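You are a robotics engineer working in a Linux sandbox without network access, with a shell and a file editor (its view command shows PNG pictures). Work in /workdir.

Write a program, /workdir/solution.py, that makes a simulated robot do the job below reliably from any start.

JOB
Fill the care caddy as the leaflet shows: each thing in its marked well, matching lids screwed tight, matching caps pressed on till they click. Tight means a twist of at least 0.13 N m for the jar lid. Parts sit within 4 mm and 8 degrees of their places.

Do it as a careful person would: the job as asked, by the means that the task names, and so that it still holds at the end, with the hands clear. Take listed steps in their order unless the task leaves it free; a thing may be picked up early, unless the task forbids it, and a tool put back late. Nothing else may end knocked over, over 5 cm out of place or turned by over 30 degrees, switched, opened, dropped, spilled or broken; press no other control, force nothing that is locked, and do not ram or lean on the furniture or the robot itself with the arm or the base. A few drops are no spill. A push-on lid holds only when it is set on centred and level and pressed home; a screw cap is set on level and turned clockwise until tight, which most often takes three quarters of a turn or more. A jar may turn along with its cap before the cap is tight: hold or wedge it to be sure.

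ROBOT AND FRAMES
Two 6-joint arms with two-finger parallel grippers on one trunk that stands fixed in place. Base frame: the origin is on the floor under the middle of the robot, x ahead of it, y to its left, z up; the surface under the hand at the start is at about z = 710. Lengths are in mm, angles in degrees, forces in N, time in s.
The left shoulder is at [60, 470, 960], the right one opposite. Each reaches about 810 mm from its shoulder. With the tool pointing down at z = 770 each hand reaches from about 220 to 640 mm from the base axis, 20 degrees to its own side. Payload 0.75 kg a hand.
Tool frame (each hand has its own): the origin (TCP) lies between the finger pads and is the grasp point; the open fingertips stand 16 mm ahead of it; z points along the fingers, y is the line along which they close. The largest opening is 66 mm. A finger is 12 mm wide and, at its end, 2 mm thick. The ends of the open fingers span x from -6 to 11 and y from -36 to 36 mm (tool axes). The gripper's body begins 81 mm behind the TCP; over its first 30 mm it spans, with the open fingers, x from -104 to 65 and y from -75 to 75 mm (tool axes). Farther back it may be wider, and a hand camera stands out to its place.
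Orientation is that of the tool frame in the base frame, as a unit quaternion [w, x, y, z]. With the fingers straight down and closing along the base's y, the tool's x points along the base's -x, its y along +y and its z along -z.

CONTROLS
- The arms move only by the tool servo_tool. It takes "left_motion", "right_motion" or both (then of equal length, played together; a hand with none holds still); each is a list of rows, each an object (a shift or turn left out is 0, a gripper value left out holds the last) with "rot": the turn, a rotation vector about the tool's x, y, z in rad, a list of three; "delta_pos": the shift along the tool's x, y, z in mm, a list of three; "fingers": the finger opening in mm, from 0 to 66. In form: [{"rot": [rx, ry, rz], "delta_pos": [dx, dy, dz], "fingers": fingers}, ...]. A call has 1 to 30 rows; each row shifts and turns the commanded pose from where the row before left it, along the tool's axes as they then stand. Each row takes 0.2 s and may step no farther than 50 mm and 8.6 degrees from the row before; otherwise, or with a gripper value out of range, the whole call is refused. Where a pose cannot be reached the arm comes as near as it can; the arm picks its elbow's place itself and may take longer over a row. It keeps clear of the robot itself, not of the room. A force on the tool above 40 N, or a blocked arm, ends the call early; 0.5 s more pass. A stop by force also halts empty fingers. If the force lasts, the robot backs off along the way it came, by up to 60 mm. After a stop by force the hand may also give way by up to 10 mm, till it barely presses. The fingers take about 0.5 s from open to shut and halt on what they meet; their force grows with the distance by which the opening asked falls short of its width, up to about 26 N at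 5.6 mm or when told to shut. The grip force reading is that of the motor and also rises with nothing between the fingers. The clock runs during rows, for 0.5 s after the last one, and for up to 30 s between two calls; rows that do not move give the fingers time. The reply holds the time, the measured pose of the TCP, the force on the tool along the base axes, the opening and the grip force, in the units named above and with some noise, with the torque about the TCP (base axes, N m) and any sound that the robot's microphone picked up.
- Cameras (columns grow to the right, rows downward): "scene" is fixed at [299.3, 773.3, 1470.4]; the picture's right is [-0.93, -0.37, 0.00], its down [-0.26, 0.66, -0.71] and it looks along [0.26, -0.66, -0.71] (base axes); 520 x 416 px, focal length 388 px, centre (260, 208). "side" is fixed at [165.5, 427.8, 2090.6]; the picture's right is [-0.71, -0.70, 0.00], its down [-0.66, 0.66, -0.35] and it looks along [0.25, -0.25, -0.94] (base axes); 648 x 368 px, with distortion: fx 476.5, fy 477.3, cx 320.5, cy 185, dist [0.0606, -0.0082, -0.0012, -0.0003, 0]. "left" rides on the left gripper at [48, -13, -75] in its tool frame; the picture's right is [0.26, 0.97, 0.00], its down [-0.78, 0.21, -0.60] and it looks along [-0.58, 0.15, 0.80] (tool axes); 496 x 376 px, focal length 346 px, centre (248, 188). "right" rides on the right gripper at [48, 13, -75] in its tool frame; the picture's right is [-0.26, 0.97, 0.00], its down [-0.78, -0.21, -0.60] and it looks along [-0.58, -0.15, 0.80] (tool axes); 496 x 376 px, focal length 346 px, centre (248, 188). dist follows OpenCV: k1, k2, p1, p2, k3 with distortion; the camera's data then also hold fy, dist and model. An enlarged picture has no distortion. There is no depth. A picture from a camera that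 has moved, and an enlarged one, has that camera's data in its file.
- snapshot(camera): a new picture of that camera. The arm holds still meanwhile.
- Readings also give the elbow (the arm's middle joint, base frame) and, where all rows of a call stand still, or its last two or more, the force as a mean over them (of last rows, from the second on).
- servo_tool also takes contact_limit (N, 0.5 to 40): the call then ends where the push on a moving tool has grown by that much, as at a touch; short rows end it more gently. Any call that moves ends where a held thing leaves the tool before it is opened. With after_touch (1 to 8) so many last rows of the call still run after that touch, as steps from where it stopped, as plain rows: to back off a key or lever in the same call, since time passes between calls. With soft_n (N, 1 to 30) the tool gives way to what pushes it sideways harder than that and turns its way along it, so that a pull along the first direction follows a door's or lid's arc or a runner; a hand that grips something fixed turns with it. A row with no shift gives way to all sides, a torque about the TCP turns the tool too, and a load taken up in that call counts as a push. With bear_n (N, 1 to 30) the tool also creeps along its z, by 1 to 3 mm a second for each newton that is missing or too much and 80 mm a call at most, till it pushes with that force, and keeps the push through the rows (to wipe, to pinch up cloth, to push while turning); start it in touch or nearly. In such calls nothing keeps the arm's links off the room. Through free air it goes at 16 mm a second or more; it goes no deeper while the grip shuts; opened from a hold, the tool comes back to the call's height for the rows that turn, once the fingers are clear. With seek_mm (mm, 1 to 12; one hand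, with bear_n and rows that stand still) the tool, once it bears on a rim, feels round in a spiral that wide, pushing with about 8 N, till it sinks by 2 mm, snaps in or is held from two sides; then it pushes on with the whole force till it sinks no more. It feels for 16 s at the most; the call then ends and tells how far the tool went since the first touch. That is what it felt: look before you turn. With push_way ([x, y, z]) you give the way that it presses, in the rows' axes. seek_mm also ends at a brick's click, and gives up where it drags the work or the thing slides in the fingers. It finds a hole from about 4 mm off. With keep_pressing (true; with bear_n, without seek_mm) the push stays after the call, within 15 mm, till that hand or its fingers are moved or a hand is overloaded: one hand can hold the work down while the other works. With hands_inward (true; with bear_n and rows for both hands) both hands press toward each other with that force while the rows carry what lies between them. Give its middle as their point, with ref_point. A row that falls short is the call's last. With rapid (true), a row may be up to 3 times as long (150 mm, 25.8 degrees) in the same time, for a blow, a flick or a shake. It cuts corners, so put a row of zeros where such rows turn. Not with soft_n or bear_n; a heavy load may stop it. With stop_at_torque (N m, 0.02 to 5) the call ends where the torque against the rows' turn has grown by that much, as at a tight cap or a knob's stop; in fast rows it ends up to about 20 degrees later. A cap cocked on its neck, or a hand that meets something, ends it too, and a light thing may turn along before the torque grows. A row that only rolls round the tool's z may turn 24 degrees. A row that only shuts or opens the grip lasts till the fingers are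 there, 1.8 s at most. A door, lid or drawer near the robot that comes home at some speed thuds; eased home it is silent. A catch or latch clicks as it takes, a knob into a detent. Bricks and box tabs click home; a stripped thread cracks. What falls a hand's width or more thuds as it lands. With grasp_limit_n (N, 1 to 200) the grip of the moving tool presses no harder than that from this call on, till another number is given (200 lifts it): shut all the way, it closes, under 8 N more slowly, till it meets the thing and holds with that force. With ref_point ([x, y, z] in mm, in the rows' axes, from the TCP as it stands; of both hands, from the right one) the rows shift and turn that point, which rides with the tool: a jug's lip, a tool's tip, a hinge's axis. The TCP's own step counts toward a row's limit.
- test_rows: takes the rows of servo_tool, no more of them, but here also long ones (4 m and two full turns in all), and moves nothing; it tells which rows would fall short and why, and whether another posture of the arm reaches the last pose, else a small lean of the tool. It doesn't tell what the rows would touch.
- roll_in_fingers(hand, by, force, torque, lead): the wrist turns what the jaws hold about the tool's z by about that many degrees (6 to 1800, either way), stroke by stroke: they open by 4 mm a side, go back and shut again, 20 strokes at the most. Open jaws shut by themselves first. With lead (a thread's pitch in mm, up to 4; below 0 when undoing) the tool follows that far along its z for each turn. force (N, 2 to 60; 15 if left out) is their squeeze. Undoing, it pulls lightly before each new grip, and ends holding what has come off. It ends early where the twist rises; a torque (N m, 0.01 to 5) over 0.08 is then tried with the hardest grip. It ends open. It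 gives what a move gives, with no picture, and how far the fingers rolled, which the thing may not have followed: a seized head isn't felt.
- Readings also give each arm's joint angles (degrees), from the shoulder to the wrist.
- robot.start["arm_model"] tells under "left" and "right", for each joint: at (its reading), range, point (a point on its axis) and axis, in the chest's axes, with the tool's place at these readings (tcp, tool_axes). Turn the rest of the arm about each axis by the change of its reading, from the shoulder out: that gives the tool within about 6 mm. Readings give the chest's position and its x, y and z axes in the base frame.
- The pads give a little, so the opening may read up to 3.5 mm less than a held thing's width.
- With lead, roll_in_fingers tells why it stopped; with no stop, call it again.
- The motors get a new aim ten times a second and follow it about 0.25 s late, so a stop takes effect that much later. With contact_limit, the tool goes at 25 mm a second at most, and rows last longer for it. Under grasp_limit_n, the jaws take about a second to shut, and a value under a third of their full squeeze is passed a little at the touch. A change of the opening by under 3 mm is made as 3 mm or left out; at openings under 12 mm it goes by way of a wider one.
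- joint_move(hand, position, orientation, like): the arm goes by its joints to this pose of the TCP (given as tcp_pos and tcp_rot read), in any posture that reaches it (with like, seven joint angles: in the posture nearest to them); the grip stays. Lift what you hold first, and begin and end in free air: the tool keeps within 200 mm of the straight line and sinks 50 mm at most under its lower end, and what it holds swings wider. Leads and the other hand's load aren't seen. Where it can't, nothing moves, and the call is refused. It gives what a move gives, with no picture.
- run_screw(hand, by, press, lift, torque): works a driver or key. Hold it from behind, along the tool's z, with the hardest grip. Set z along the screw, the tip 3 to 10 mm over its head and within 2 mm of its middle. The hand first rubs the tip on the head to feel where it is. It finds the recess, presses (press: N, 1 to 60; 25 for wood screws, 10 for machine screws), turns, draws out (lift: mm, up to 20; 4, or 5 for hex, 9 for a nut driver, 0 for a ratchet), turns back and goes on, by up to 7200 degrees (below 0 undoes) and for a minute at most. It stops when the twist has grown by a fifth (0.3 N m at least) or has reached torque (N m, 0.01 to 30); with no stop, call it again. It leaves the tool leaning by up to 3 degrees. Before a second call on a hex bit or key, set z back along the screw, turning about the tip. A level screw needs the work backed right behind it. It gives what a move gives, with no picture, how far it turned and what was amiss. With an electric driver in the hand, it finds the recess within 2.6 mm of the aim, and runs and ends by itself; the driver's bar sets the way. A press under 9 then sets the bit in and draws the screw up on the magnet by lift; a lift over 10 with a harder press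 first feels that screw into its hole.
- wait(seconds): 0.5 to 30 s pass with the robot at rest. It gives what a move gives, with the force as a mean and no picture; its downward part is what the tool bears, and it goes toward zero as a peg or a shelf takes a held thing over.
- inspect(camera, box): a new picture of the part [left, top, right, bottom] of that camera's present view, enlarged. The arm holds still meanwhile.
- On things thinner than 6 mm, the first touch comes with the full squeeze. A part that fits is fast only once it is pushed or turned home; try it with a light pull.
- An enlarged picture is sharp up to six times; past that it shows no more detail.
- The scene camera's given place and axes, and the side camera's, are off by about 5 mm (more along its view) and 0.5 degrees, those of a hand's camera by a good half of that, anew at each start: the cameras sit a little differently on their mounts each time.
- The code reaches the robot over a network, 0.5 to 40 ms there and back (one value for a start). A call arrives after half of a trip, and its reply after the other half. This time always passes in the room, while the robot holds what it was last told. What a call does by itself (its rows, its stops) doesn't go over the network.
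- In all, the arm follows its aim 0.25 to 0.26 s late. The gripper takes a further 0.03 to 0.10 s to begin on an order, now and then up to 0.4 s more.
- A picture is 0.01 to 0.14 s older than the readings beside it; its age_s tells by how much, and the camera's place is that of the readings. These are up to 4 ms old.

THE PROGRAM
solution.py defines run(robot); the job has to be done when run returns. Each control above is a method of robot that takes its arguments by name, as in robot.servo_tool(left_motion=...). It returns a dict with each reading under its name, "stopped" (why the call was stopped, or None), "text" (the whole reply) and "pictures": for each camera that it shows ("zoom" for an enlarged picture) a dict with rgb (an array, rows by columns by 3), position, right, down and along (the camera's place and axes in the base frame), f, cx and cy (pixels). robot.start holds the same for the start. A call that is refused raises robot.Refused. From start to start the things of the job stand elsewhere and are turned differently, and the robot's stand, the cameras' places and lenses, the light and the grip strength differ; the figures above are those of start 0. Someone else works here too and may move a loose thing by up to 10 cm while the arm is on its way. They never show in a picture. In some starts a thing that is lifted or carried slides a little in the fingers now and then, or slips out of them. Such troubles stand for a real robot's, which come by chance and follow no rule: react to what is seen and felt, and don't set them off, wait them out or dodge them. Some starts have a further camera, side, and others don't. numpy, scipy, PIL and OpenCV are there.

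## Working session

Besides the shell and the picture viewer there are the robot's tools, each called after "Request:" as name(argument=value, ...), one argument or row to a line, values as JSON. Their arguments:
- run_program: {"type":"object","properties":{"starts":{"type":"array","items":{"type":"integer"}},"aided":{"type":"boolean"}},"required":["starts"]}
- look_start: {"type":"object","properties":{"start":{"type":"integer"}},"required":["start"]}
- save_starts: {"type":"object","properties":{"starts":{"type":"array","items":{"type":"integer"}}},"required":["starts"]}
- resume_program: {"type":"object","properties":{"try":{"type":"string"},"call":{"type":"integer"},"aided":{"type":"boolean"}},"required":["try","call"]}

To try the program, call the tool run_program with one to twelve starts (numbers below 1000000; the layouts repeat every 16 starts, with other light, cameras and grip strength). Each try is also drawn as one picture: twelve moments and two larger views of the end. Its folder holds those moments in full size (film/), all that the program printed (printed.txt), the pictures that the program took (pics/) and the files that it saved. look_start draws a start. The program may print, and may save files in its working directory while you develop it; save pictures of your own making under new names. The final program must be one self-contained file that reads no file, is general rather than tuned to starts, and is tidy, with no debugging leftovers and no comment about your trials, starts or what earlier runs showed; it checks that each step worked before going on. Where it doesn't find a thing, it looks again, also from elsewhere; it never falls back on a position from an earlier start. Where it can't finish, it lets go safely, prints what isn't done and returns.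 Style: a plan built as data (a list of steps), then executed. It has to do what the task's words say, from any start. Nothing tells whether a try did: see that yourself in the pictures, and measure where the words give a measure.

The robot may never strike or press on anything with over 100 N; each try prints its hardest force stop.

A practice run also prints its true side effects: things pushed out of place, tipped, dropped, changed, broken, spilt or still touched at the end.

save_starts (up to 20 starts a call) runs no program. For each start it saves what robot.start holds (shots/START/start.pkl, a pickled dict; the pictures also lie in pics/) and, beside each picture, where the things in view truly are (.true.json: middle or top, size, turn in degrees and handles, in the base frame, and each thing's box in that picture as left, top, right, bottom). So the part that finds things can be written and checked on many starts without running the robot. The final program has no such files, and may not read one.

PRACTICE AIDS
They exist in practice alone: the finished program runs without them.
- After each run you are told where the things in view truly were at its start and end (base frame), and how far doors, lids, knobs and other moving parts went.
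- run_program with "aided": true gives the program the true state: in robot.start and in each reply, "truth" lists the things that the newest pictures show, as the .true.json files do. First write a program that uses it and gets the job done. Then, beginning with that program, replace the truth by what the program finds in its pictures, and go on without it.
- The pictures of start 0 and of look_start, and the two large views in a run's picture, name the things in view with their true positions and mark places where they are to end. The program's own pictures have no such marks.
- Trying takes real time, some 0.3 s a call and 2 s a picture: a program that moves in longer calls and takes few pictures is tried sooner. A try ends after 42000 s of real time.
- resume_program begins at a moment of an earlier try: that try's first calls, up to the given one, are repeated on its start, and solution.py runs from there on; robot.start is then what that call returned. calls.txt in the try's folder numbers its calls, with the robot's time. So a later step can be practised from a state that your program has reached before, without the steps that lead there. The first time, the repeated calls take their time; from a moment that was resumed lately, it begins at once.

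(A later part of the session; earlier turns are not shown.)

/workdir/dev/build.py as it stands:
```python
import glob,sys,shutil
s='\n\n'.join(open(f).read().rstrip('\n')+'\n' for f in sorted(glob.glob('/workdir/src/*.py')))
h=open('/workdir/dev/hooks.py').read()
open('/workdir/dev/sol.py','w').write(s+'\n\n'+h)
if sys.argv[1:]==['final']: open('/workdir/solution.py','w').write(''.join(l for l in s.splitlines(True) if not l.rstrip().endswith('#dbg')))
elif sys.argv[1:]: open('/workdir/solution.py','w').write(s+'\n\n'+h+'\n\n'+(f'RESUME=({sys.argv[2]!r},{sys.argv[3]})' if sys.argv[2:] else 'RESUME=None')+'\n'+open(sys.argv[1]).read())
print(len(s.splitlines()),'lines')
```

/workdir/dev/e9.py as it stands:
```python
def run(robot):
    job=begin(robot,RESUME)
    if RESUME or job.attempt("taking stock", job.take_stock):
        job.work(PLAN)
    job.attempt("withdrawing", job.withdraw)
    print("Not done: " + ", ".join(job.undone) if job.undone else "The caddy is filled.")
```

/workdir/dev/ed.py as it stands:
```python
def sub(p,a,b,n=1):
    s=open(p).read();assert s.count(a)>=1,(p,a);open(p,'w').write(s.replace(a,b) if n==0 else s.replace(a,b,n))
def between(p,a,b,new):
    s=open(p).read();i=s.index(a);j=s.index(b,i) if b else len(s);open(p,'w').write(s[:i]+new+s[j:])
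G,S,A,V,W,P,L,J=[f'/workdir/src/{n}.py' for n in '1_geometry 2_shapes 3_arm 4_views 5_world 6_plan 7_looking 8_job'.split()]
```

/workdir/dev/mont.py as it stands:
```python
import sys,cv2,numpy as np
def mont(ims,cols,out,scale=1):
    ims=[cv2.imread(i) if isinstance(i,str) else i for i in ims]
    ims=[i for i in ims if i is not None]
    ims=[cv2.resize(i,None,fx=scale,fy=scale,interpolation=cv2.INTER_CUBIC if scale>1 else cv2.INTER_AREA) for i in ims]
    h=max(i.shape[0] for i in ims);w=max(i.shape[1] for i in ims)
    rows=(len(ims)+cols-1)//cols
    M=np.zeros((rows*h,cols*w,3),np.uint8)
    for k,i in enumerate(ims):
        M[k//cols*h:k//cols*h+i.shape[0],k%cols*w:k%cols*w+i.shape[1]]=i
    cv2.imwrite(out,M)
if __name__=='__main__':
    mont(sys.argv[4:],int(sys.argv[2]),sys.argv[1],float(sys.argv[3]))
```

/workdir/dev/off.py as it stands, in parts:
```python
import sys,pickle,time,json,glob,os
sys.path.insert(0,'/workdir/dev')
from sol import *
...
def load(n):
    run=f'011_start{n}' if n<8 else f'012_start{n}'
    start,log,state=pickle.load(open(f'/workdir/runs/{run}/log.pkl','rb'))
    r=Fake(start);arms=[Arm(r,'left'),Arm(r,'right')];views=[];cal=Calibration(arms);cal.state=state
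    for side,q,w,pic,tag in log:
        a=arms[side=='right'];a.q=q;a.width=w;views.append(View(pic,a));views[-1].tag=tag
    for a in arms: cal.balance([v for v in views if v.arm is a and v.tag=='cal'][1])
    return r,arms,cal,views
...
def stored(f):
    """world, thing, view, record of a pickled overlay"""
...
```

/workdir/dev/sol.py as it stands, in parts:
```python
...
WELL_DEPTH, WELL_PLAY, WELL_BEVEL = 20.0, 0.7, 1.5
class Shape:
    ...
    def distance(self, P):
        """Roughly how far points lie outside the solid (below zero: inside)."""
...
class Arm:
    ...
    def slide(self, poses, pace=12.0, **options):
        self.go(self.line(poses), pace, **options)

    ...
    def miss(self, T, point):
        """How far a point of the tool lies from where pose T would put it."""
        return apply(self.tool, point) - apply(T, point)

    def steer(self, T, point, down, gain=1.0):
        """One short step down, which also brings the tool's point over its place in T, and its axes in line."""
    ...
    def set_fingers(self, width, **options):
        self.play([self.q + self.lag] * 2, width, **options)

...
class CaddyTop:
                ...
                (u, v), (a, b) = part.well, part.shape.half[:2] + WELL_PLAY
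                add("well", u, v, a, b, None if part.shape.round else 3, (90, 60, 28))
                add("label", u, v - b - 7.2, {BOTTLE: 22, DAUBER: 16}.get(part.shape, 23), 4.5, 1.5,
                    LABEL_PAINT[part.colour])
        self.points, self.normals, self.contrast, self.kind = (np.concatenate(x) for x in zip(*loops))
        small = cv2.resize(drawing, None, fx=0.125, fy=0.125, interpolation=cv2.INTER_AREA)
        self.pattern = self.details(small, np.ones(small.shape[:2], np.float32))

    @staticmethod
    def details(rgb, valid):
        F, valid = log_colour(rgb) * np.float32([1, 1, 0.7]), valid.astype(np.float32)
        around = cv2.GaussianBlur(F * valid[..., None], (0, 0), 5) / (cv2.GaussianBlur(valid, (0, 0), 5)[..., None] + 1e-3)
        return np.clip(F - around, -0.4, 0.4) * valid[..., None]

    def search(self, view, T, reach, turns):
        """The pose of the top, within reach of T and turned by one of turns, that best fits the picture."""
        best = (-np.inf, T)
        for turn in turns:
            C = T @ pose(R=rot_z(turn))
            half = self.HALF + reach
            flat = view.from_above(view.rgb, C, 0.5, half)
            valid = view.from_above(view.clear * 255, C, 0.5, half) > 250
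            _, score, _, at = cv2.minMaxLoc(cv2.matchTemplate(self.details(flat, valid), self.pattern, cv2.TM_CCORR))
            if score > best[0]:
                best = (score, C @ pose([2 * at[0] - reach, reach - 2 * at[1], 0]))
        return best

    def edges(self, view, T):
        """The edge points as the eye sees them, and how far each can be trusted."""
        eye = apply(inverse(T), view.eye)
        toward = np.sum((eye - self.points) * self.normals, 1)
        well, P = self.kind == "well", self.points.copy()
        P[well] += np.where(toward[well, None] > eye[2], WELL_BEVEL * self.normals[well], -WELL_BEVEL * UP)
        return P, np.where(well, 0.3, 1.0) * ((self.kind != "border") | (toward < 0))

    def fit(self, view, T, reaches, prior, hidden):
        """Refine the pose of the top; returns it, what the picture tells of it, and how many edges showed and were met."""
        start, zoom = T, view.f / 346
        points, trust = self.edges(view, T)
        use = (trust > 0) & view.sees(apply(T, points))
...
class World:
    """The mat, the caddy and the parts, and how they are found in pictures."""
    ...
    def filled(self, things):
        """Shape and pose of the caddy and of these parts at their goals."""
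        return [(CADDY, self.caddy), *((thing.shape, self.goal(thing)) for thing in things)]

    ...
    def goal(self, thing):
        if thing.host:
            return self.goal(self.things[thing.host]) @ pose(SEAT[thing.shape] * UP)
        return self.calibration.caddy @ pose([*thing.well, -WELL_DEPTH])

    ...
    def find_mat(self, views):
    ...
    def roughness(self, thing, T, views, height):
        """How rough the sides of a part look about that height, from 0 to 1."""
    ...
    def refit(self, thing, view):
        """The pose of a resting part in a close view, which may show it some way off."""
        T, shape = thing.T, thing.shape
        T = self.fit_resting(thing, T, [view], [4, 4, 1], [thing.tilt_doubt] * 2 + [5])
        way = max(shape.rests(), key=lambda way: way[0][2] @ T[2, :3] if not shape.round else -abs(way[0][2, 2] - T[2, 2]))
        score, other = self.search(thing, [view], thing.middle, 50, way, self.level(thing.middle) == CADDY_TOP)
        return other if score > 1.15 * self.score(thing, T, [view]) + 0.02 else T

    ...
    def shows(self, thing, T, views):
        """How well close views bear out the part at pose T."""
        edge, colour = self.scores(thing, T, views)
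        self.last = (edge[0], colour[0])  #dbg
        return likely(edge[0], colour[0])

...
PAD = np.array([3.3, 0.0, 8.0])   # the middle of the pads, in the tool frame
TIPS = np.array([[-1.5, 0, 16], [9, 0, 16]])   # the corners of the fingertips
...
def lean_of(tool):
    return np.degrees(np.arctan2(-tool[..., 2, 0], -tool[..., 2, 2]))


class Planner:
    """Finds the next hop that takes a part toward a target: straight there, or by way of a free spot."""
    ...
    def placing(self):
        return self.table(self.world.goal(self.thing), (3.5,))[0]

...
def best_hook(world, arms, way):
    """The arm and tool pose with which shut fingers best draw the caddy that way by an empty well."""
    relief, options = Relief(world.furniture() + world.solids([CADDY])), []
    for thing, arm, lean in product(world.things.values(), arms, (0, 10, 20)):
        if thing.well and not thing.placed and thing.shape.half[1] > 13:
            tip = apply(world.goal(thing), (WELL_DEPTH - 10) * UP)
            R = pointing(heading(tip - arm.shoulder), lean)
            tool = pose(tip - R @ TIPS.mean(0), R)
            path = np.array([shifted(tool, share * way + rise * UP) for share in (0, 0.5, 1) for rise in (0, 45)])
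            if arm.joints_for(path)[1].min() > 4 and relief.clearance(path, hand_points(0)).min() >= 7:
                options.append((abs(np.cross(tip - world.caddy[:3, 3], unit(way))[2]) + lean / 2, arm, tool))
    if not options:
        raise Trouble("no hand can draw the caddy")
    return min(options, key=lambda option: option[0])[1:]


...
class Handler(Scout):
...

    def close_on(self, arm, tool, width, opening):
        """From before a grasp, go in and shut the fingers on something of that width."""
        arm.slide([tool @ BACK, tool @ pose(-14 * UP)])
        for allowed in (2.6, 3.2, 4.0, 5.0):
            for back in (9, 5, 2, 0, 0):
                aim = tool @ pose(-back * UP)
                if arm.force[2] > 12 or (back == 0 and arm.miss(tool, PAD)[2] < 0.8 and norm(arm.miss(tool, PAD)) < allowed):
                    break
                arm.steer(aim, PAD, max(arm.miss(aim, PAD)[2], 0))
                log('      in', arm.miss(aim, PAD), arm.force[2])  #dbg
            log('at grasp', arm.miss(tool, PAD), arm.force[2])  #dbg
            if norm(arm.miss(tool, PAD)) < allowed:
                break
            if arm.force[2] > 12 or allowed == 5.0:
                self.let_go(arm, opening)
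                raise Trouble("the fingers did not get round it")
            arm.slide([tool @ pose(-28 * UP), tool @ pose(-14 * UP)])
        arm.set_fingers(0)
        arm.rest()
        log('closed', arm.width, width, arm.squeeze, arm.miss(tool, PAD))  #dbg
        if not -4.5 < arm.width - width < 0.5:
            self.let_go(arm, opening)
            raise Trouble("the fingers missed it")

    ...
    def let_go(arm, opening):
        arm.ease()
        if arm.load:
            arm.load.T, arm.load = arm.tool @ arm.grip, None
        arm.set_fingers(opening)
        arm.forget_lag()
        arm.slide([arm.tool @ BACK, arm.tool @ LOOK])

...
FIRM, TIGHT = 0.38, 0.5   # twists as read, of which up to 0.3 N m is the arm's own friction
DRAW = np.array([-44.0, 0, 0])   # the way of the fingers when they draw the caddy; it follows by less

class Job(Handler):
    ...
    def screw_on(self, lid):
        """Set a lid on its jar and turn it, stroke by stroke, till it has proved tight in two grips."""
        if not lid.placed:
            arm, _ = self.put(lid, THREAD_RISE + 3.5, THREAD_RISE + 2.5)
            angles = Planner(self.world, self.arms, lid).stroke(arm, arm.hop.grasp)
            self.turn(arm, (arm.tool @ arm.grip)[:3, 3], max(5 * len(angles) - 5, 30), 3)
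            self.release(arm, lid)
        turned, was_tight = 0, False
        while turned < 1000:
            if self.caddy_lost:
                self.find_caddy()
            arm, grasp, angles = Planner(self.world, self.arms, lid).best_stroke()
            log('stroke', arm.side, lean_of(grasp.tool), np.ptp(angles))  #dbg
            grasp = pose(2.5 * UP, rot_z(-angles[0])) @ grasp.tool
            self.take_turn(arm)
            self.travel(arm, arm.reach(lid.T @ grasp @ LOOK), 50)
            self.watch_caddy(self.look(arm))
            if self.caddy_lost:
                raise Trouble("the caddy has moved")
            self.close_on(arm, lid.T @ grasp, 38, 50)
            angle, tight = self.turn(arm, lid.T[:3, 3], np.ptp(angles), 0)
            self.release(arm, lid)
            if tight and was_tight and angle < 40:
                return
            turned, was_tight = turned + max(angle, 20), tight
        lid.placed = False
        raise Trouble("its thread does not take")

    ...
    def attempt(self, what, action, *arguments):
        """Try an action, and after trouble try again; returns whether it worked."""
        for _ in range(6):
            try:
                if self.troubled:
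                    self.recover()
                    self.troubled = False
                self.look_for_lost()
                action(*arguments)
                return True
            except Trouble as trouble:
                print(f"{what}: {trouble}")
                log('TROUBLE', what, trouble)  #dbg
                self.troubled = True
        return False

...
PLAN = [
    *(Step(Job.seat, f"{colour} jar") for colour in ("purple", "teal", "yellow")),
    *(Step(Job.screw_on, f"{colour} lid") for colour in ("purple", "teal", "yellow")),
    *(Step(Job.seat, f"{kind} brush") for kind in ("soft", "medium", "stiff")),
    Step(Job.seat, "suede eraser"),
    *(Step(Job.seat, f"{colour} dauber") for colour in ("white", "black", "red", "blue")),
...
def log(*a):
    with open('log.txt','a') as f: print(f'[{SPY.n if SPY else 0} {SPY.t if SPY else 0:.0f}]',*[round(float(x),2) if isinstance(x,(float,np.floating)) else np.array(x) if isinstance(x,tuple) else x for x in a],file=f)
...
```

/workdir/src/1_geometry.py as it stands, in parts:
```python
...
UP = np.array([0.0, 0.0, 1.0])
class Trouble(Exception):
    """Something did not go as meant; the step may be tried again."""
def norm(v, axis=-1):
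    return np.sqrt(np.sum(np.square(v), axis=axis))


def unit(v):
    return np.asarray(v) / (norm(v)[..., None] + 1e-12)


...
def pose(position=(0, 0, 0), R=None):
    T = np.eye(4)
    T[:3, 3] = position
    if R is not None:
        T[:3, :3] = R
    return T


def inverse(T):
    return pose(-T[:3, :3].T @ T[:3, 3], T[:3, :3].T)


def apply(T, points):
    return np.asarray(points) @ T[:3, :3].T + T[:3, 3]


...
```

```bash
cd /workdir; cat > /tmp/e.py <<'E'
import sys; sys.path.insert(0,'/workdir/dev')
from ed import *
between(J,'''    def close_on(self''','''        arm.set_fingers(0)''','''    @staticmethod
    def go_round(arm, tool):
        """From before a grasp, go in; returns whether the fingers got there without bearing on anything."""
        for start, allowed in ((60, 2.8), (28, 3.5), (28, 5.0)):
            arm.slide([tool @ pose(-start * UP), tool @ pose(-14 * UP)])
            for k, back in enumerate((9, 5, 2, 0, 0, 0)):
                if arm.force[2] > 12:
                    return False
                if k > 3 and norm(arm.miss(tool, PAD)) < 2.2:
                    break
                aim = tool @ pose(-back * UP)
                arm.steer(aim, PAD, arm.miss(aim, PAD)[2])
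                log('      in', arm.miss(aim, PAD), arm.force[2])  #dbg
            log('at grasp', arm.miss(tool, PAD), arm.force[2])  #dbg
            if norm(arm.miss(tool, PAD)) < allowed:
                return True
        return False

    def close_on(self, arm, tool, width, opening):
        """From before a grasp, go in and shut the fingers on something of that width."""
        if not self.go_round(arm, tool):
            self.let_go(arm, opening)
            raise Trouble("the fingers did not get round it")
''')
# tightness: an early stop has to be borne out once more
sub(J,'''        turned, was_tight = 0, False
''','''        turned, proofs = 0, 0
''')
sub(J,'''            if tight and was_tight and angle < 40:
                return
            turned, was_tight = turned + max(angle, 20), tight
''','''            turned += max(angle, 20)
            proofs = (proofs * (angle < 40) + 1) * tight
            if proofs >= (2 if turned > 270 else 3):
                return
''')
sub(J,'till it has proved tight in two grips.','till it has proved tight in several grips.')
# hook
sub(P,'''            tip = apply(world.goal(thing), (WELL_DEPTH - 10) * UP)
''','''            well = world.goal(thing)
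            wall = (thing.shape.half[:2] / (np.abs(unit(way) @ well[:3, :2]) * (not thing.shape.round) + thing.shape.round + 1e-6)).min()
            tip = apply(well, (WELL_DEPTH - 10) * UP) + (wall - 13) * unit(way)
''')
sub(J,'DRAW = np.array([-44.0, 0, 0]) ','DRAW = np.array([-50.0, 0, 0]) ')
sub(J,'''            except Trouble as trouble:
                print(f"{what}: {trouble}")
''','''            except Exception as trouble:   # whatever went wrong, the hands must still be made safe
                print(f"{what}: {trouble}")
                if not isinstance(trouble, Trouble): import traceback; log('TROUBLE', traceback.format_exc())  #dbg
''')
E
python3 /tmp/e.py; python3 - <<'E'
import sys; sys.path.insert(0,'/workdir/dev')
from ed import *
sub(P,'''            wall = (thing.shape.half[:2] / (np.abs(unit(way) @ well[:3, :2]) * (not thing.shape.round) + thing.shape.round + 1e-6)).min()
            tip = apply(well, (WELL_DEPTH - 10) * UP) + (wall - 13) * unit(way)
''','''            places = apply(well, (WELL_DEPTH - 10) * UP) + np.outer(range(30), unit(way))
            tip = places[thing.shape.distance(apply(inverse(well), places) + 10 * UP) < -12][-1]   # near its wall
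''')
E
python3 dev/build.py dev/e9.py; cat > dev/t32.py <<'E'
from off import *
for n in (1,13,15):
    r,arms,cal,views=load(n); w=World(cal); w.find_mat([v for v in views if v.tag!='cal'])
    a,tool=best_hook(w,arms,DRAW); print(n,cal.place,a.side,lean_of(tool),apply(inverse(cal.caddy)@tool,TIPS.mean(0)))
    things=[w.things[s.part] for s in PLAN]
    for shift in (0,-35):
        cal.place=cal.place+[shift,0,0]
        print([round(float(Planner(w,arms,t,w.filled(things[:k])).placing.min()),1) for k,t in enumerate(things)])
for f in ['0784_check','0788_check','0814_check']:
    w,t,v,d=stored(f'/workdir/runs/020_start9/d/{f}.pkl'); T=w.refit(t,v); print(f,(T-d['T'])[:3,3],w.roughness(t,T,[v],10),w.roughness(t,T,[v],30),w.shows(t,T,[v]))
E
cd dev; python3 t32.py; rm -f log.txt
```

```text
2072 linesTraceback (most recent call last):
  File "/workdir/dev/t32.py", line 4, in <module>
    a,tool=best_hook(w,arms,DRAW); print(n,cal.place,a.side,lean_of(tool),apply(inverse(cal.caddy)@tool,TIPS.mean(0)))
           ~~~~~~~~~^^^^^^^^^^^^^
  File "/workdir/dev/sol.py", line 1445, in best_hook
    tip = places[thing.shape.distance(apply(inverse(well), places) + 10 * UP) < -12][-1]   # near its wall
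          ~~~~~~~~~~~~~~~~~~~~~~~~~~~~~~~~~~~~~~~~~~~~~~~~~~~~~~~~~~~~~~~~~~~~~~~~~~^^^^
IndexError: index -1 is out of bounds for axis 0 with size 0
```

```bash
cd /workdir; python3 - <<'E'
import sys; sys.path.insert(0,'/workdir/dev')
from ed import *
sub(P,'''            places = apply(well, (WELL_DEPTH - 10) * UP) + np.outer(range(30), unit(way))
            tip = places[thing.shape.distance(apply(inverse(well), places) + 10 * UP) < -12][-1]   # near its wall
''','''            spare = ((thing.shape.half[:2] - 12) / (np.abs(unit(way) @ well[:3, :2]) + 0.01)).min()
            tip = apply(well, (WELL_DEPTH - 10) * UP) + spare * unit(way)   # close to the wall that it is to pull
''')
E
python3 dev/build.py dev/e9.py; cd dev; python3 t32.py; rm -f log.txt
```

```text
2072 lines
1 [458.82 -17.49 174.95] left 7.016709298534876e-15 [123.25  10.35 -10.  ]
[inf, 2.5, 1.8, 5.0, 2.4, 1.6, 4.7, 2.0, 1.7, 1.5, 1.4, 1.4, 1.4, 1.4, 1.9, 1.6, 1.5, 1.8, 1.6, 1.5]
[3.6, 2.2, 1.6, 3.9, 2.0, 1.5, 2.9, 1.8, 1.6, 1.5, 1.4, 1.4, 1.4, 1.4, 1.7, 1.5, 1.4, 1.6, 1.5, 1.4]
13 [567.77  53.81 -89.48] left 20.00000000000001 [ 25.93 -59.92 -10.  ]
[1.6, 1.8, 2.9, 1.5, 1.7, 2.5, 2.3, 5.2, inf, 2.3, 4.6, 4.3, 3.1, 2.6, 2.0, 2.6, 4.0, 1.9, 2.1, 2.6]
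[1.5, 1.7, 2.3, 1.4, 1.5, 2.1, 1.8, 2.9, 3.0, 1.9, 2.9, 2.9, 2.4, 2.1, 1.7, 2.1, 2.9, 1.7, 1.9, 2.2]
15 [464.27 -94.84   3.91] right 7.016709298534876e-15 [-127.14   10.31  -10.  ]
[1.4, 1.5, 1.6, 1.3, 1.4, 1.5, 1.5, 1.6, 2.5, 2.0, 1.8, 2.2, 3.0, inf, 1.4, 1.5, 1.6, 1.4, 1.5, 1.6]
[1.4, 1.4, 1.5, 1.3, 1.4, 1.4, 1.5, 1.6, 2.1, 1.7, 1.7, 2.0, 2.2, 3.1, 1.4, 1.4, 1.5, 1.4, 1.4, 1.5]
0784_check [ 35.64 -18.68  -0.44] 0.7743877841182666 0.1634642649204583 0.36824332885034516
0788_check [0. 0. 0.] 0.6062349392627712 0.6003295122006298 0.2480038998912497
0814_check [-0.03  0.22  0.73] 0.5274972209578349 0.3953505157922422 0.416663527205403
```

Request:
run_program(
  starts=[29,31,17,36,27,18],
)

```text
start 29: the program ran to its end; ended at 1877 s after 1512 calls; force stops 0; side effects: none; picture: runs/021_start29/film.png
truly, at the start (base frame, mm): care caddy middle [564.0, 50.0, 730.0], turned -90.0 degrees; cleaner bottle middle [644.0, 350.0, 763.0], turned -90.0 degrees; protector bottle middle [673.0, 300.0, 763.0], turned 167.0 degrees; freshener bottle middle [644.0, 420.0, 763.0], turned -90.0 degrees; paint dauber middle [650.0, -275.0, 755.0], turned -90.0 degrees; paint dauber middle [659.0, -172.0, 755.0], turned -138.0 degrees; paint dauber middle [650.0, -330.0, 755.0], turned -90.0 degrees; paint dauber middle [591.0, -179.0, 755.0], turned -73.0 degrees; soft sneaker brush middle [456.0, 268.0, 736.0], turned -165.0 degrees; medium sneaker brush middle [449.0, 409.0, 736.0], turned 4.0 degrees; stiff sneaker brush middle [434.0, 501.0, 723.0], turned -11.0 degrees; cream jar middle [588.0, -250.0, 738.0], turned -90.0 degrees; cream jar middle [557.0, -347.0, 738.0], turned -159.0 degrees; cream jar middle [410.0, 5.0, 737.0],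 turned -41.0 degrees; suede eraser middle [407.0, -235.0, 733.0], turned 168.0 degrees; spray cap middle [411.0, 213.0, 727.0], turned -15.0 degrees
truly, at the end (base frame, mm): care caddy middle [528.0, 45.0, 730.0], turned -97.0 degrees; cleaner bottle middle [612.0, 164.0, 771.0], turned -111.0 degrees; protector bottle middle [606.0, 106.0, 771.0], turned 171.0 degrees; freshener bottle middle [600.0, 49.0, 771.0], turned -83.0 degrees; paint dauber middle [594.0, -1.0, 763.0], turned -42.0 degrees; paint dauber middle [590.0, -36.0, 763.0], turned -124.0 degrees; paint dauber middle [585.0, -72.0, 763.0], turned -69.0 degrees; paint dauber middle [581.0, -108.0, 763.0], turned -58.0 degrees; soft sneaker brush middle [550.0, 151.0, 744.0], turned 83.0 degrees; medium sneaker brush middle [538.0, 43.0, 744.0], turned 84.0 degrees; stiff sneaker brush middle [526.0, -63.0, 744.0], turned -97.0 degrees; cream jar middle [490.0, 172.0, 746.0], turned -9.0 degrees; cream jar middle [482.0, 98.0, 746.0], turned -99.0 degrees; cream jar middle [473.0, 25.0, 746.0], turned 171.0 degrees; suede eraser middle [465.0, -60.0, 743.0], turned 83.0 degrees; spray cap middle [612.0, 164.0, 811.0], turned 137.0 degrees
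purple jar: the right arm was stopped: stopped in row 11 (right hand): the held thing left the tool; the commanded pose is now the measured one
yellow lid: the fingers did not get round it
The caddy is filled.

start 31: the program ran to its end; ended at 1510 s after 1157 calls; force stops 0; side effects: none; picture: runs/021_start31/film.png
truly, at the start (base frame, mm): care caddy middle [459.0, -94.0, 730.0], turned 4.0 degrees; cleaner bottle middle [520.0, 316.0, 763.0], turned 96.0 degrees; protector bottle middle [578.0, 150.0, 763.0], turned -7.0 degrees; freshener bottle middle [466.0, 429.0, 727.0], turned 180.0 degrees; paint dauber middle [600.0, -375.0, 755.0], turned -90.0 degrees; paint dauber middle [582.0, -241.0, 755.0], turned -176.0 degrees; paint dauber middle [600.0, -430.0, 755.0], turned -90.0 degrees; paint dauber middle [587.0, -301.0, 755.0], turned 58.0 degrees; soft sneaker brush middle [437.0, 180.0, 736.0], turned 0.0 degrees; medium sneaker brush middle [363.0, 333.0, 736.0], turned -146.0 degrees; stiff sneaker brush middle [337.0, 264.0, 733.0], turned 5.0 degrees; cream jar middle [531.0, -334.0, 738.0], turned 166.0 degrees; cream jar middle [538.0, -425.0, 738.0], turned -90.0 degrees; cream jar middle [538.0, -275.0, 738.0], turned -90.0 degrees; suede eraser middle [392.0, -483.0, 732.0], turned -62.0 degrees; spray cap middle [594.0, 307.0, 729.0], turned -83.0 degrees
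truly, at the end (base frame, mm): care caddy middle [427.0, -96.0, 730.0], turned 1.0 degrees; cleaner bottle middle [297.0, -30.0, 771.0], turned 48.0 degrees; protector bottle middle [356.0, -28.0, 771.0], turned -49.0 degrees; freshener bottle middle [413.0, -27.0, 771.0], turned 86.0 degrees; paint dauber middle [463.0, -25.0, 763.0], turned -37.0 degrees; paint dauber middle [499.0, -25.0, 763.0], turned -170.0 degrees; paint dauber middle [535.0, -24.0, 763.0], turned -62.0 degrees; paint dauber middle [571.0, -23.0, 763.0], turned 85.0 degrees; soft sneaker brush middle [319.0, -90.0, 744.0], turned 1.0 degrees; medium sneaker brush middle [427.0, -87.0, 744.0], turned 0.0 degrees; stiff sneaker brush middle [535.0, -84.0, 744.0], turned -179.0 degrees; cream jar middle [306.0, -151.0, 746.0], turned 178.0 degrees; cream jar middle [380.0, -149.0, 746.0], turned -92.0 degrees; cream jar middle [454.0, -148.0, 746.0], turned -92.0 degrees; suede eraser middle [539.0, -146.0, 743.0], turned 1.0 degrees; spray cap middle [297.0, -30.0, 811.0], turned -113.0 degrees
The caddy is filled.

start 17: the program ran to its end; ended at 1941 s after 1419 calls; force stops 0; side effects: none; picture: runs/021_start17/film.png
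truly, at the start (base frame, mm): care caddy middle [461.0, -13.0, 730.0], turned 175.0 degrees; cleaner bottle middle [591.0, 291.0, 763.0], turned 68.0 degrees; protector bottle middle [576.0, 141.0, 763.0], turned 39.0 degrees; freshener bottle middle [381.0, 167.0, 763.0], turned -173.0 degrees; paint dauber middle [600.0, -375.0, 755.0], turned -90.0 degrees; paint dauber middle [600.0, -265.0, 755.0], turned -90.0 degrees; paint dauber middle [600.0, -430.0, 755.0], turned -90.0 degrees; paint dauber middle [600.0, -320.0, 755.0], turned -90.0 degrees; soft sneaker brush middle [515.0, 408.0, 723.0], turned -13.0 degrees; medium sneaker brush middle [320.0, 354.0, 723.0], turned 97.0 degrees; stiff sneaker brush middle [354.0, 257.0, 734.0], turned -31.0 degrees; cream jar middle [509.0, -322.0, 738.0], turned -143.0 degrees; cream jar middle [602.0, -209.0, 738.0], turned 83.0 degrees; cream jar middle [239.0, -225.0, 732.0], turned -66.0 degrees; suede eraser middle [443.0, -352.0, 735.0], turned 53.0 degrees; spray cap middle [502.0, 300.0, 729.0], turned 58.0 degrees
truly, at the end (base frame, mm): care caddy middle [434.0, -10.0, 730.0], turned 176.0 degrees; cleaner bottle middle [556.0, -89.0, 771.0], turned 34.0 degrees; protector bottle middle [498.0, -86.0, 771.0], turned 49.0 degrees; freshener bottle middle [441.0, -81.0, 771.0], turned -107.0 degrees; paint dauber middle [391.0, -76.0, 763.0], turned -45.0 degrees; paint dauber middle [355.0, -73.0, 763.0], turned -65.0 degrees; paint dauber middle [319.0, -71.0, 763.0], turned -60.0 degrees; paint dauber middle [284.0, -68.0, 763.0], turned -63.0 degrees; soft sneaker brush middle [542.0, -26.0, 744.0], turned 176.0 degrees; medium sneaker brush middle [434.0, -18.0, 744.0], turned 175.0 degrees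; stiff sneaker brush middle [326.0, -10.0, 744.0], turned -4.0 degrees; cream jar middle [559.0, 33.0, 746.0], turned -8.0 degrees; cream jar middle [486.0, 38.0, 746.0], turned 173.0 degrees; cream jar middle [412.0, 44.0, 746.0], turned 173.0 degrees; suede eraser middle [327.0, 51.0, 743.0], turned -4.0 degrees; spray cap middle [556.0, -89.0, 811.0], turned -49.0 degrees
soft brush: the soft brush is not where it was
The caddy is filled.

start 36: the program ran to its end; ended at 1635 s after 1242 calls; force stops 0; side effects: none; picture: runs/021_start36/film.png
truly, at the start (base frame, mm): care caddy middle [514.0, 150.0, 730.0], turned -90.0 degrees; cleaner bottle middle [594.0, 450.0, 763.0], turned -90.0 degrees; protector bottle middle [620.0, 369.0, 763.0], turned 104.0 degrees; freshener bottle middle [594.0, 520.0, 763.0], turned -90.0 degrees; paint dauber middle [556.0, -65.0, 755.0], turned -104.0 degrees; paint dauber middle [600.0, -65.0, 755.0], turned -90.0 degrees; paint dauber middle [600.0, -230.0, 755.0], turned -90.0 degrees; paint dauber middle [600.0, -120.0, 755.0], turned -90.0 degrees; soft sneaker brush middle [398.0, 377.0, 736.0], turned 87.0 degrees; medium sneaker brush middle [388.0, 605.0, 723.0], turned 164.0 degrees; stiff sneaker brush middle [342.0, 487.0, 733.0], turned 123.0 degrees; cream jar middle [538.0, -150.0, 738.0], turned -90.0 degrees; cream jar middle [538.0, -225.0, 738.0], turned -90.0 degrees; cream jar middle [351.0, 74.0, 736.0], turned 11.0 degrees; suede eraser middle [494.0, -97.0, 735.0], turned 173.0 degrees; spray cap middle [520.0, 569.0, 727.0], turned -31.0 degrees
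truly, at the end (base frame, mm): care caddy middle [517.0, 149.0, 730.0], turned -91.0 degrees; cleaner bottle middle [589.0, 276.0, 771.0], turned -111.0 degrees; protector bottle middle [589.0, 217.0, 771.0], turned 99.0 degrees; freshener bottle middle [588.0, 160.0, 771.0], turned -141.0 degrees; paint dauber middle [587.0, 110.0, 763.0], turned -40.0 degrees; paint dauber middle [587.0, 74.0, 763.0], turned -59.0 degrees; paint dauber middle [586.0, 38.0, 763.0], turned -118.0 degrees; paint dauber middle [586.0, 2.0, 763.0], turned -67.0 degrees; soft sneaker brush middle [527.0, 257.0, 744.0], turned 89.0 degrees; medium sneaker brush middle [526.0, 148.0, 744.0], turned -91.0 degrees; stiff sneaker brush middle [526.0, 41.0, 744.0], turned -91.0 degrees; cream jar middle [467.0, 271.0, 746.0], turned -4.0 degrees; cream jar middle [466.0, 197.0, 746.0], turned -4.0 degrees; cream jar middle [465.0, 123.0, 746.0], turned -4.0 degrees; suede eraser middle [465.0, 38.0, 743.0], turned -91.0 degrees; spray cap middle [589.0, 276.0, 811.0], turned -144.0 degrees
The caddy is filled.

start 27: the program ran to its end; ended at 1660 s after 1245 calls; force stops 0; side effects: none; picture: runs/021_start27/film.png
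truly, at the start (base frame, mm): care caddy middle [514.0, 50.0, 730.0], turned -90.0 degrees; cleaner bottle middle [525.0, 479.0, 757.0], turned -159.0 degrees; protector bottle middle [594.0, 280.0, 763.0], turned -90.0 degrees; freshener bottle middle [594.0, 420.0, 763.0], turned -90.0 degrees; paint dauber middle [543.0, -191.0, 755.0], turned -51.0 degrees; paint dauber middle [588.0, -258.0, 755.0], turned -177.0 degrees; paint dauber middle [600.0, -330.0, 755.0], turned -90.0 degrees; paint dauber middle [600.0, -220.0, 755.0], turned -90.0 degrees; soft sneaker brush middle [410.0, 280.0, 736.0], turned -41.0 degrees; medium sneaker brush middle [409.0, 533.0, 730.0], turned 10.0 degrees; stiff sneaker brush middle [320.0, 403.0, 723.0], turned -105.0 degrees; cream jar middle [538.0, -250.0, 738.0], turned -90.0 degrees; cream jar middle [538.0, -325.0, 738.0], turned -90.0 degrees; cream jar middle [492.0, -179.0, 738.0], turned -1.0 degrees; suede eraser middle [415.0, -454.0, 729.0], turned 141.0 degrees; spray cap middle [621.0, 359.0, 729.0], turned -84.0 degrees
truly, at the end (base frame, mm): care caddy middle [516.0, 49.0, 730.0], turned -90.0 degrees; cleaner bottle middle [587.0, 176.0, 771.0], turned 172.0 degrees; protector bottle middle [587.0, 118.0, 771.0], turned -82.0 degrees; freshener bottle middle [585.0, 61.0, 771.0], turned -104.0 degrees; paint dauber middle [586.0, 11.0, 763.0], turned 25.0 degrees; paint dauber middle [585.0, -25.0, 763.0], turned -177.0 degrees; paint dauber middle [585.0, -61.0, 763.0], turned -61.0 degrees; paint dauber middle [585.0, -98.0, 763.0], turned -73.0 degrees; soft sneaker brush middle [526.0, 156.0, 744.0], turned -90.0 degrees; medium sneaker brush middle [525.0, 49.0, 744.0], turned 90.0 degrees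; stiff sneaker brush middle [525.0, -58.0, 744.0], turned 90.0 degrees; cream jar middle [465.0, 172.0, 746.0], turned -3.0 degrees; cream jar middle [464.0, 98.0, 746.0], turned -3.0 degrees; cream jar middle [463.0, 24.0, 746.0], turned 86.0 degrees; suede eraser middle [464.0, -62.0, 743.0], turned -90.0 degrees; spray cap middle [587.0, 176.0, 811.0], turned -110.0 degrees
The caddy is filled.

start 18: the program ran to its end; ended at 1597 s after 1274 calls; force stops 0; side effects: none; picture: runs/021_start18/film.png
truly, at the start (base frame, mm): care caddy middle [514.0, 0.0, 730.0], turned -90.0 degrees; cleaner bottle middle [594.0, 300.0, 763.0], turned -90.0 degrees; protector bottle middle [476.0, 297.0, 763.0], turned -121.0 degrees; freshener bottle middle [574.0, 352.0, 763.0], turned -172.0 degrees; paint dauber middle [600.0, -325.0, 755.0], turned -90.0 degrees; paint dauber middle [562.0, -215.0, 755.0], turned -179.0 degrees; paint dauber middle [600.0, -380.0, 755.0], turned -90.0 degrees; paint dauber middle [524.0, -247.0, 755.0], turned 20.0 degrees; soft sneaker brush middle [437.0, 230.0, 736.0], turned 0.0 degrees; medium sneaker brush middle [457.0, 419.0, 735.0], turned -27.0 degrees; stiff sneaker brush middle [319.0, 275.0, 730.0], turned -133.0 degrees; cream jar middle [538.0, -300.0, 738.0], turned -90.0 degrees; cream jar middle [508.0, -376.0, 738.0], turned -143.0 degrees; cream jar middle [355.0, -102.0, 736.0], turned -177.0 degrees; suede eraser middle [461.0, -270.0, 735.0], turned 180.0 degrees; spray cap middle [527.0, 370.0, 729.0], turned -90.0 degrees
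truly, at the end (base frame, mm): care caddy middle [517.0, 0.0, 730.0], turned -91.0 degrees; cleaner bottle middle [589.0, 126.0, 771.0], turned -74.0 degrees; protector bottle middle [588.0, 69.0, 771.0], turned 99.0 degrees; freshener bottle middle [587.0, 10.0, 771.0], turned 114.0 degrees; paint dauber middle [587.0, -39.0, 763.0], turned -43.0 degrees; paint dauber middle [586.0, -76.0, 763.0], turned -172.0 degrees; paint dauber middle [586.0, -111.0, 763.0], turned -53.0 degrees; paint dauber middle [586.0, -147.0, 763.0], turned 44.0 degrees; soft sneaker brush middle [527.0, 108.0, 744.0], turned -90.0 degrees; medium sneaker brush middle [526.0, -1.0, 744.0], turned 90.0 degrees; stiff sneaker brush middle [525.0, -108.0, 744.0], turned 89.0 degrees; cream jar middle [466.0, 122.0, 746.0], turned -94.0 degrees; cream jar middle [466.0, 48.0, 746.0], turned -3.0 degrees; cream jar middle [465.0, -26.0, 746.0], turned 86.0 degrees; suede eraser middle [465.0, -111.0, 743.0], turned -91.0 degrees; spray cap middle [589.0, 126.0, 811.0], turned -109.0 degrees
The caddy is filled.
```

```bash
cd /workdir; rm -rf /tmp/src_021; cp -r src /tmp/src_021; python3 dev/st.py runs/021_start* 2>&1 | cut -c1-150 | head -120;  grep -h SOUND runs/021_start*/log.txt | cut -d']' -f2- | sort | uniq -c
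```

```text
== runs/021_start17
[165 280] purple jar right -5.01 | grip 0.67 foot [ 0.74 -0.08 2.94] turn [0.13 2.1 0.04] w 39.1
[285 436] purple lid right -35.0 | grip 0.74 foot [-1.4 -0.59 3.08] turn [-0.07 -0. 0.04] w 36.0
[511 768] teal lid right -25.0 | at grasp [1.58 0.34 6.1 ] 0.8
[739 1115] soft brush left -40.0 | check soft brush 0.09 [0.12 0.7 ] [-6.13 1.55 0.35] [-0. -0.02 -2.39]
[739 1115] soft brush left -40.0 | TROUBLE soft brush the soft brush is not where it was
[753 1144] soft brush right 54.98 | check soft brush 0.65 [0.74 0.81] [4.59 0.19 0.32] [ 0.12 -0.04 -0.58]
[925 1366] suede eraser right 5.01 | grip 0.56 foot [-2.74 0.14 1.2 ] turn [ 0.16 -0.03 -1.05] w 20.2
[958 1403] white dauber right 4.96 | at grasp [-1.32 -1.21 -4.62] -1.5
[1124 1596] cleaner bottle right 29.85 | grip 0.58 foot [-2.26 -0.01 1.55] turn [ 0.23 -0. -0.16] w 31.7
[1302 1805] orange cap left 40.01 | caddy None 25 [139 51] [430.27 -14.1 175.18]
== runs/021_start18
[166 256] purple jar left 5.03 | check purple jar 0.62 [0.76 0.73] [ 11.77 -61.14 0.93] [-0.02 0.06 -5.42]
[406 594] teal lid right -30.0 | at grasp [-2.7 4.01 -6.03] -1.8
[708 1028] stiff brush right 15.03 | grip 0.6 foot [-1.19 -0.11 2.28] turn [-0.34 -0.76 -0.32] w 25.6
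[991 1337] green cap left 15.0 | at grasp [-2.87 0.71 -2.38] 1.0
[1121 1463] pink cap left 34.99 | stuck off [-0.15 -0.65 9.13] rot [-0.27 -0.31 0.05] F [-8. 6.6 9.2]
[1141 1479] pink cap left 34.99 | stuck off [ 0.87 -1.76 9.19] rot [-0.51 -0.62 -0.08] F [ 11.7 -11.1 8.6]
[1161 1494] pink cap left 34.99 | stuck off [ 3.92 -1.24 8.71] rot [-0.58 -0.81 -0.01] F [ 9.7 -8.1 11.5]
[1184 1512] pink cap left 34.99 | stuck off [-1.7 -0.88 9.01] rot [-0.42 -0.24 0.09] F [-10.9 10.1 8.2]
[1203 1526] pink cap left 34.99 | stuck off [0.25 1.42 9.07] rot [-0.32 -0.45 -0.13] F [0.9 2.1 9.5]
== runs/021_start27
[585 888] yellow lid right 15.0 | at grasp [ 2.49 -1.41 6.68] 1.0
[592 894] yellow lid right 15.0 | at grasp [-2.82 3.04 -5.71] -4.0
[729 1061] stiff brush left -39.99 | grip 0.13 foot [-0.29 0.37 1.2 ] turn [ 1.04 -0.04 0.6 ] w 39.1
[734 1073] stiff brush left -39.99 | grip 0.3 foot [ 3.75 -0.65 0.61] turn [-0.06 18. -0.07] w 39.1
[737 1090] stiff brush left -39.99 | grip 0.4 foot [-2.89 -0.11 -1.67] turn [ 0.25 -6.85 -0.49] w 39.1
[969 1367] blue dauber right 25.0 | stuck off [-0.57 1.14 19.5 ] rot [ 0.36 -0.32 0.29] F [-4.3 -1.8 6.8]
[973 1370] blue dauber right 25.0 | grip 0.57 foot [-2.56 0.68 0.9 ] turn [-0.64 -2.36 0.29] w 21.4
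== runs/021_start29
[218 337] purple jar right 15.0 | STOPPED servo_tool stopped in row 11 (right hand): the held thing left the tool; the commanded pose is now the measu
[218 337] purple jar right 15.0 | TROUBLE purple jar the right arm was stopped: stopped in row 11 (right hand): the held thing left the tool; the comm
[239 363] purple jar right 4.98 | at grasp [-2.54 -1.19 -5.06] -1.2
[651 955] yellow lid right -20.0 | at grasp [-1.94 2.49 -6.6 ] -2.5
[675 987] yellow lid right -20.0 | at grasp [-2.17 3.39 -4.83] -0.7
[682 993] yellow lid right -20.0 | at grasp [-1.24 1.12 -7.84] -0.8
[689 1000] yellow lid right -20.0 | at grasp [ 1.75 -1.09 7.32] 0.8
[692 1004] yellow lid right -20.0 | TROUBLE yellow lid the fingers did not get round it
[722 1046] yellow lid right -20.0 | at grasp [-0.86 2.3 -4.74] -1.1
[729 1052] yellow lid right -20.0 | at grasp [-4.11 2.5 -5.55] -5.7
[736 1058] yellow lid right -20.0 | at grasp [0.38 2.07 3.33] 1.5
[773 1108] yellow lid right -20.0 | at grasp [-1.21 2.44 -6.88] -3.7
[880 1248] stiff brush left -40.0 | check stiff brush 0.44 [0.55 0.7 ] [-0.41 -5.56 0.96] [-0. -0.02 9.16]
[884 1259] stiff brush right -39.98 | check stiff brush 0.3 [0.43 0.52] [-0.24 5.04 -1.03] [ 0.05 0.03 -7.72]
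[943 1323] suede eraser right -4.42 | stuck off [-0.05 0.34 16.02] rot [ 0.26 -0.15 0.13] F [1.8 1.5 9.3]
[961 1337] suede eraser right -4.42 | stuck off [ 2.32 1.02 15.64] rot [ 0.64 -0.69 -0.47] F [ 5.9 4.4 10.1]
[1125 1502] cleaner bottle left 20.01 | grip 0.54 foot [-2.76 0.35 1.4 ] turn [-0.09 -0.03 0.01] w 31.5
[1239 1626] green cap left -19.98 | stuck off [-0.22 -1.67 8.39] rot [-0.46 -0.35 0.02] F [-13.6 8.4 7.8]
[1256 1639] green cap left -19.98 | stuck off [1.18 0.74 8.88] rot [-0.13 -0.4 0.15] F [ 5.2 -4.2 8.6]
[1275 1654] green cap left -19.98 | stuck off [ 2.51 -0.06 8.72] rot [-0.35 -0.58 0.09] F [-9.6 5.5 10.1]
[1360 1733] orange cap left 20.0 | stuck off [-0.77 -0.05 9.02] rot [-0.12 -0.05 -0.09] F [-13.4 6.6 8.1]
[1443 1808] pink cap left 30.0 | stuck off [0.85 0.49 8.97] rot [ 0.04 -0.17 0.29] F [-12.2 10.2 7.9]
== runs/021_start31
[195 306] teal jar right 10.0 | grip 0.51 foot [-2.63 0.14 0.85] turn [ 0.19 -0.09 0.23] w 39.2
[365 541] teal lid right -0.0 | stuck off [0.81 1.51 9.11] rot [ 0.46 -0.27 0.01] F [-5.1 -2. 13.7]
[378 551] teal lid right -0.0 | stuck off [0.78 0.44 9.48] rot [ 0.49 -0.48 -0.11] F [2.3 2.1 8.6]
[704 1011] suede eraser right 4.42 | grip 0.75 foot [-0.07 -0.69 3.64] turn [ 1.19 0.37 -1.02] w 20.2
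[1024 1374] green cap left 9.99 | stuck off [0.21 1.12 9.32] rot [-0.3 -0.09 0.61] F [ 1.1 -3.7 10.6]
[1112 1458] pink cap left 19.99 | stuck off [ 0.47 -0.34 9.33] rot [-0.34 -0.29 0.15] F [-4.5 8.6 8. ]
== runs/021_start36
[389 539] teal lid left -30.0 | grip 0.53 foot [-1.51 0.04 2.52] turn [0.08 0.01 0.04] w 35.8
[633 933] medium brush left 45.0 | check medium brush 0.21 [0.47 0.15] [-2.98 1.03 -2.14] [ 0.07 0.05 -0.77]
[647 953] medium brush left 45.0 | grip 0.16 foot [ 0.14 0.19 -0.23] turn [-0.13 0.18 -0.16] w 39.1
[886 1266] red dauber right 49.97 | check red dauber 0.47 [0.53 0.81] [3.64 2.46 0.21] [-0.04 -0.08 -0.33]
[899 1283] red dauber right 49.97 | grip 0.46 foot [ 1.01 -0.04 -3.73] turn [ 0.03 0.05 -0.03] w 21.0
[931 1312] blue dauber right 40.02 | grip 0.52 foot [ 0.75 -0.93 -2.33] turn [ 0.24 0.01 -0.23] w 21.0
[946 1325] blue dauber right 40.02 | stuck off [-0.57 0.18 20.94] rot [ 0.14 -0.06 -0.08] F [-10.4 -11.1 8.5]
[963 1338] blue dauber right 40.02 | stuck off [ 0.15 0.31 21.07] rot [ 0.26 -0.15 -0.07] F [-0.2 -0.1 10.1]
[980 1351] blue dauber right 40.02 | stuck off [ 2.28 -1.09 21.33] rot [-0. -0.19 0.07] F [ -9.9 -11.5 10.2]
[1164 1547] orange cap left 10.0 | stuck off [ 0.83 -0.35 10.06] rot [-0.21 -0.59 0.17] F [-9.9 5. 8.5]
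     18  SOUND heard: snap snap
```

```bash
cd /workdir; cat > dev/lids.py <<'E'
import sys,re
for d in sys.argv[1:]:
    out=[];cur=None
    for l in open(f'{d}/log.txt'):
        r=l.split('] ',1)[-1].strip()
        if r.startswith('SAVE') and 'lid' in r: cur=[];out.append(cur)
        if r.startswith('turned'): cur.append((float(r.split()[1]),'TIGHT' in r,float(re.findall(r'[\d.]+',r.split(']')[0])[-1])))
    s=''
    for c in out:
        t=0;s+=' |'
        for a,T,m in c:
            t+=a
            if T: s+=f' {t:.0f}:{m:.2f}'
    print(d[5:],s)
E
python3 dev/lids.py runs/02[01]_start*
```

```text
020_start1  | 569:0.61 572:0.58 | 546:0.85 579:0.51 | 545:0.79 563:0.55
020_start14  | 546:0.53 558:0.60 | 545:0.84 551:0.75 | 547:0.56 549:0.68
020_start7  | 549:0.58 552:0.59 | 553:0.52 562:0.60 | 284:0.63 555:0.67 562:0.54 569:0.52
020_start9  | 549:0.81 552:0.75 | 547:0.56 554:0.59 | 552:0.57 559:0.79
021_start17  | 567:0.60 577:0.82 | 559:0.65 564:0.63 | 553:0.59 564:0.69
021_start18  | 559:0.52 575:0.65 | 543:0.82 548:0.76 | 547:0.62 552:0.71
021_start27  | 544:0.55 549:0.52 | 551:0.66 563:0.71 | 628:0.59 640:0.73
021_start29  | 551:0.54 558:0.54 | 546:0.76 552:0.55 | 553:0.73 562:0.85
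021_start31  | 625:0.78 638:0.60 | 545:0.65 548:0.68 | 545:0.83 550:0.52
021_start36  | 552:0.51 557:0.51 | 549:0.73 564:0.57 | 554:0.52 557:0.51
```

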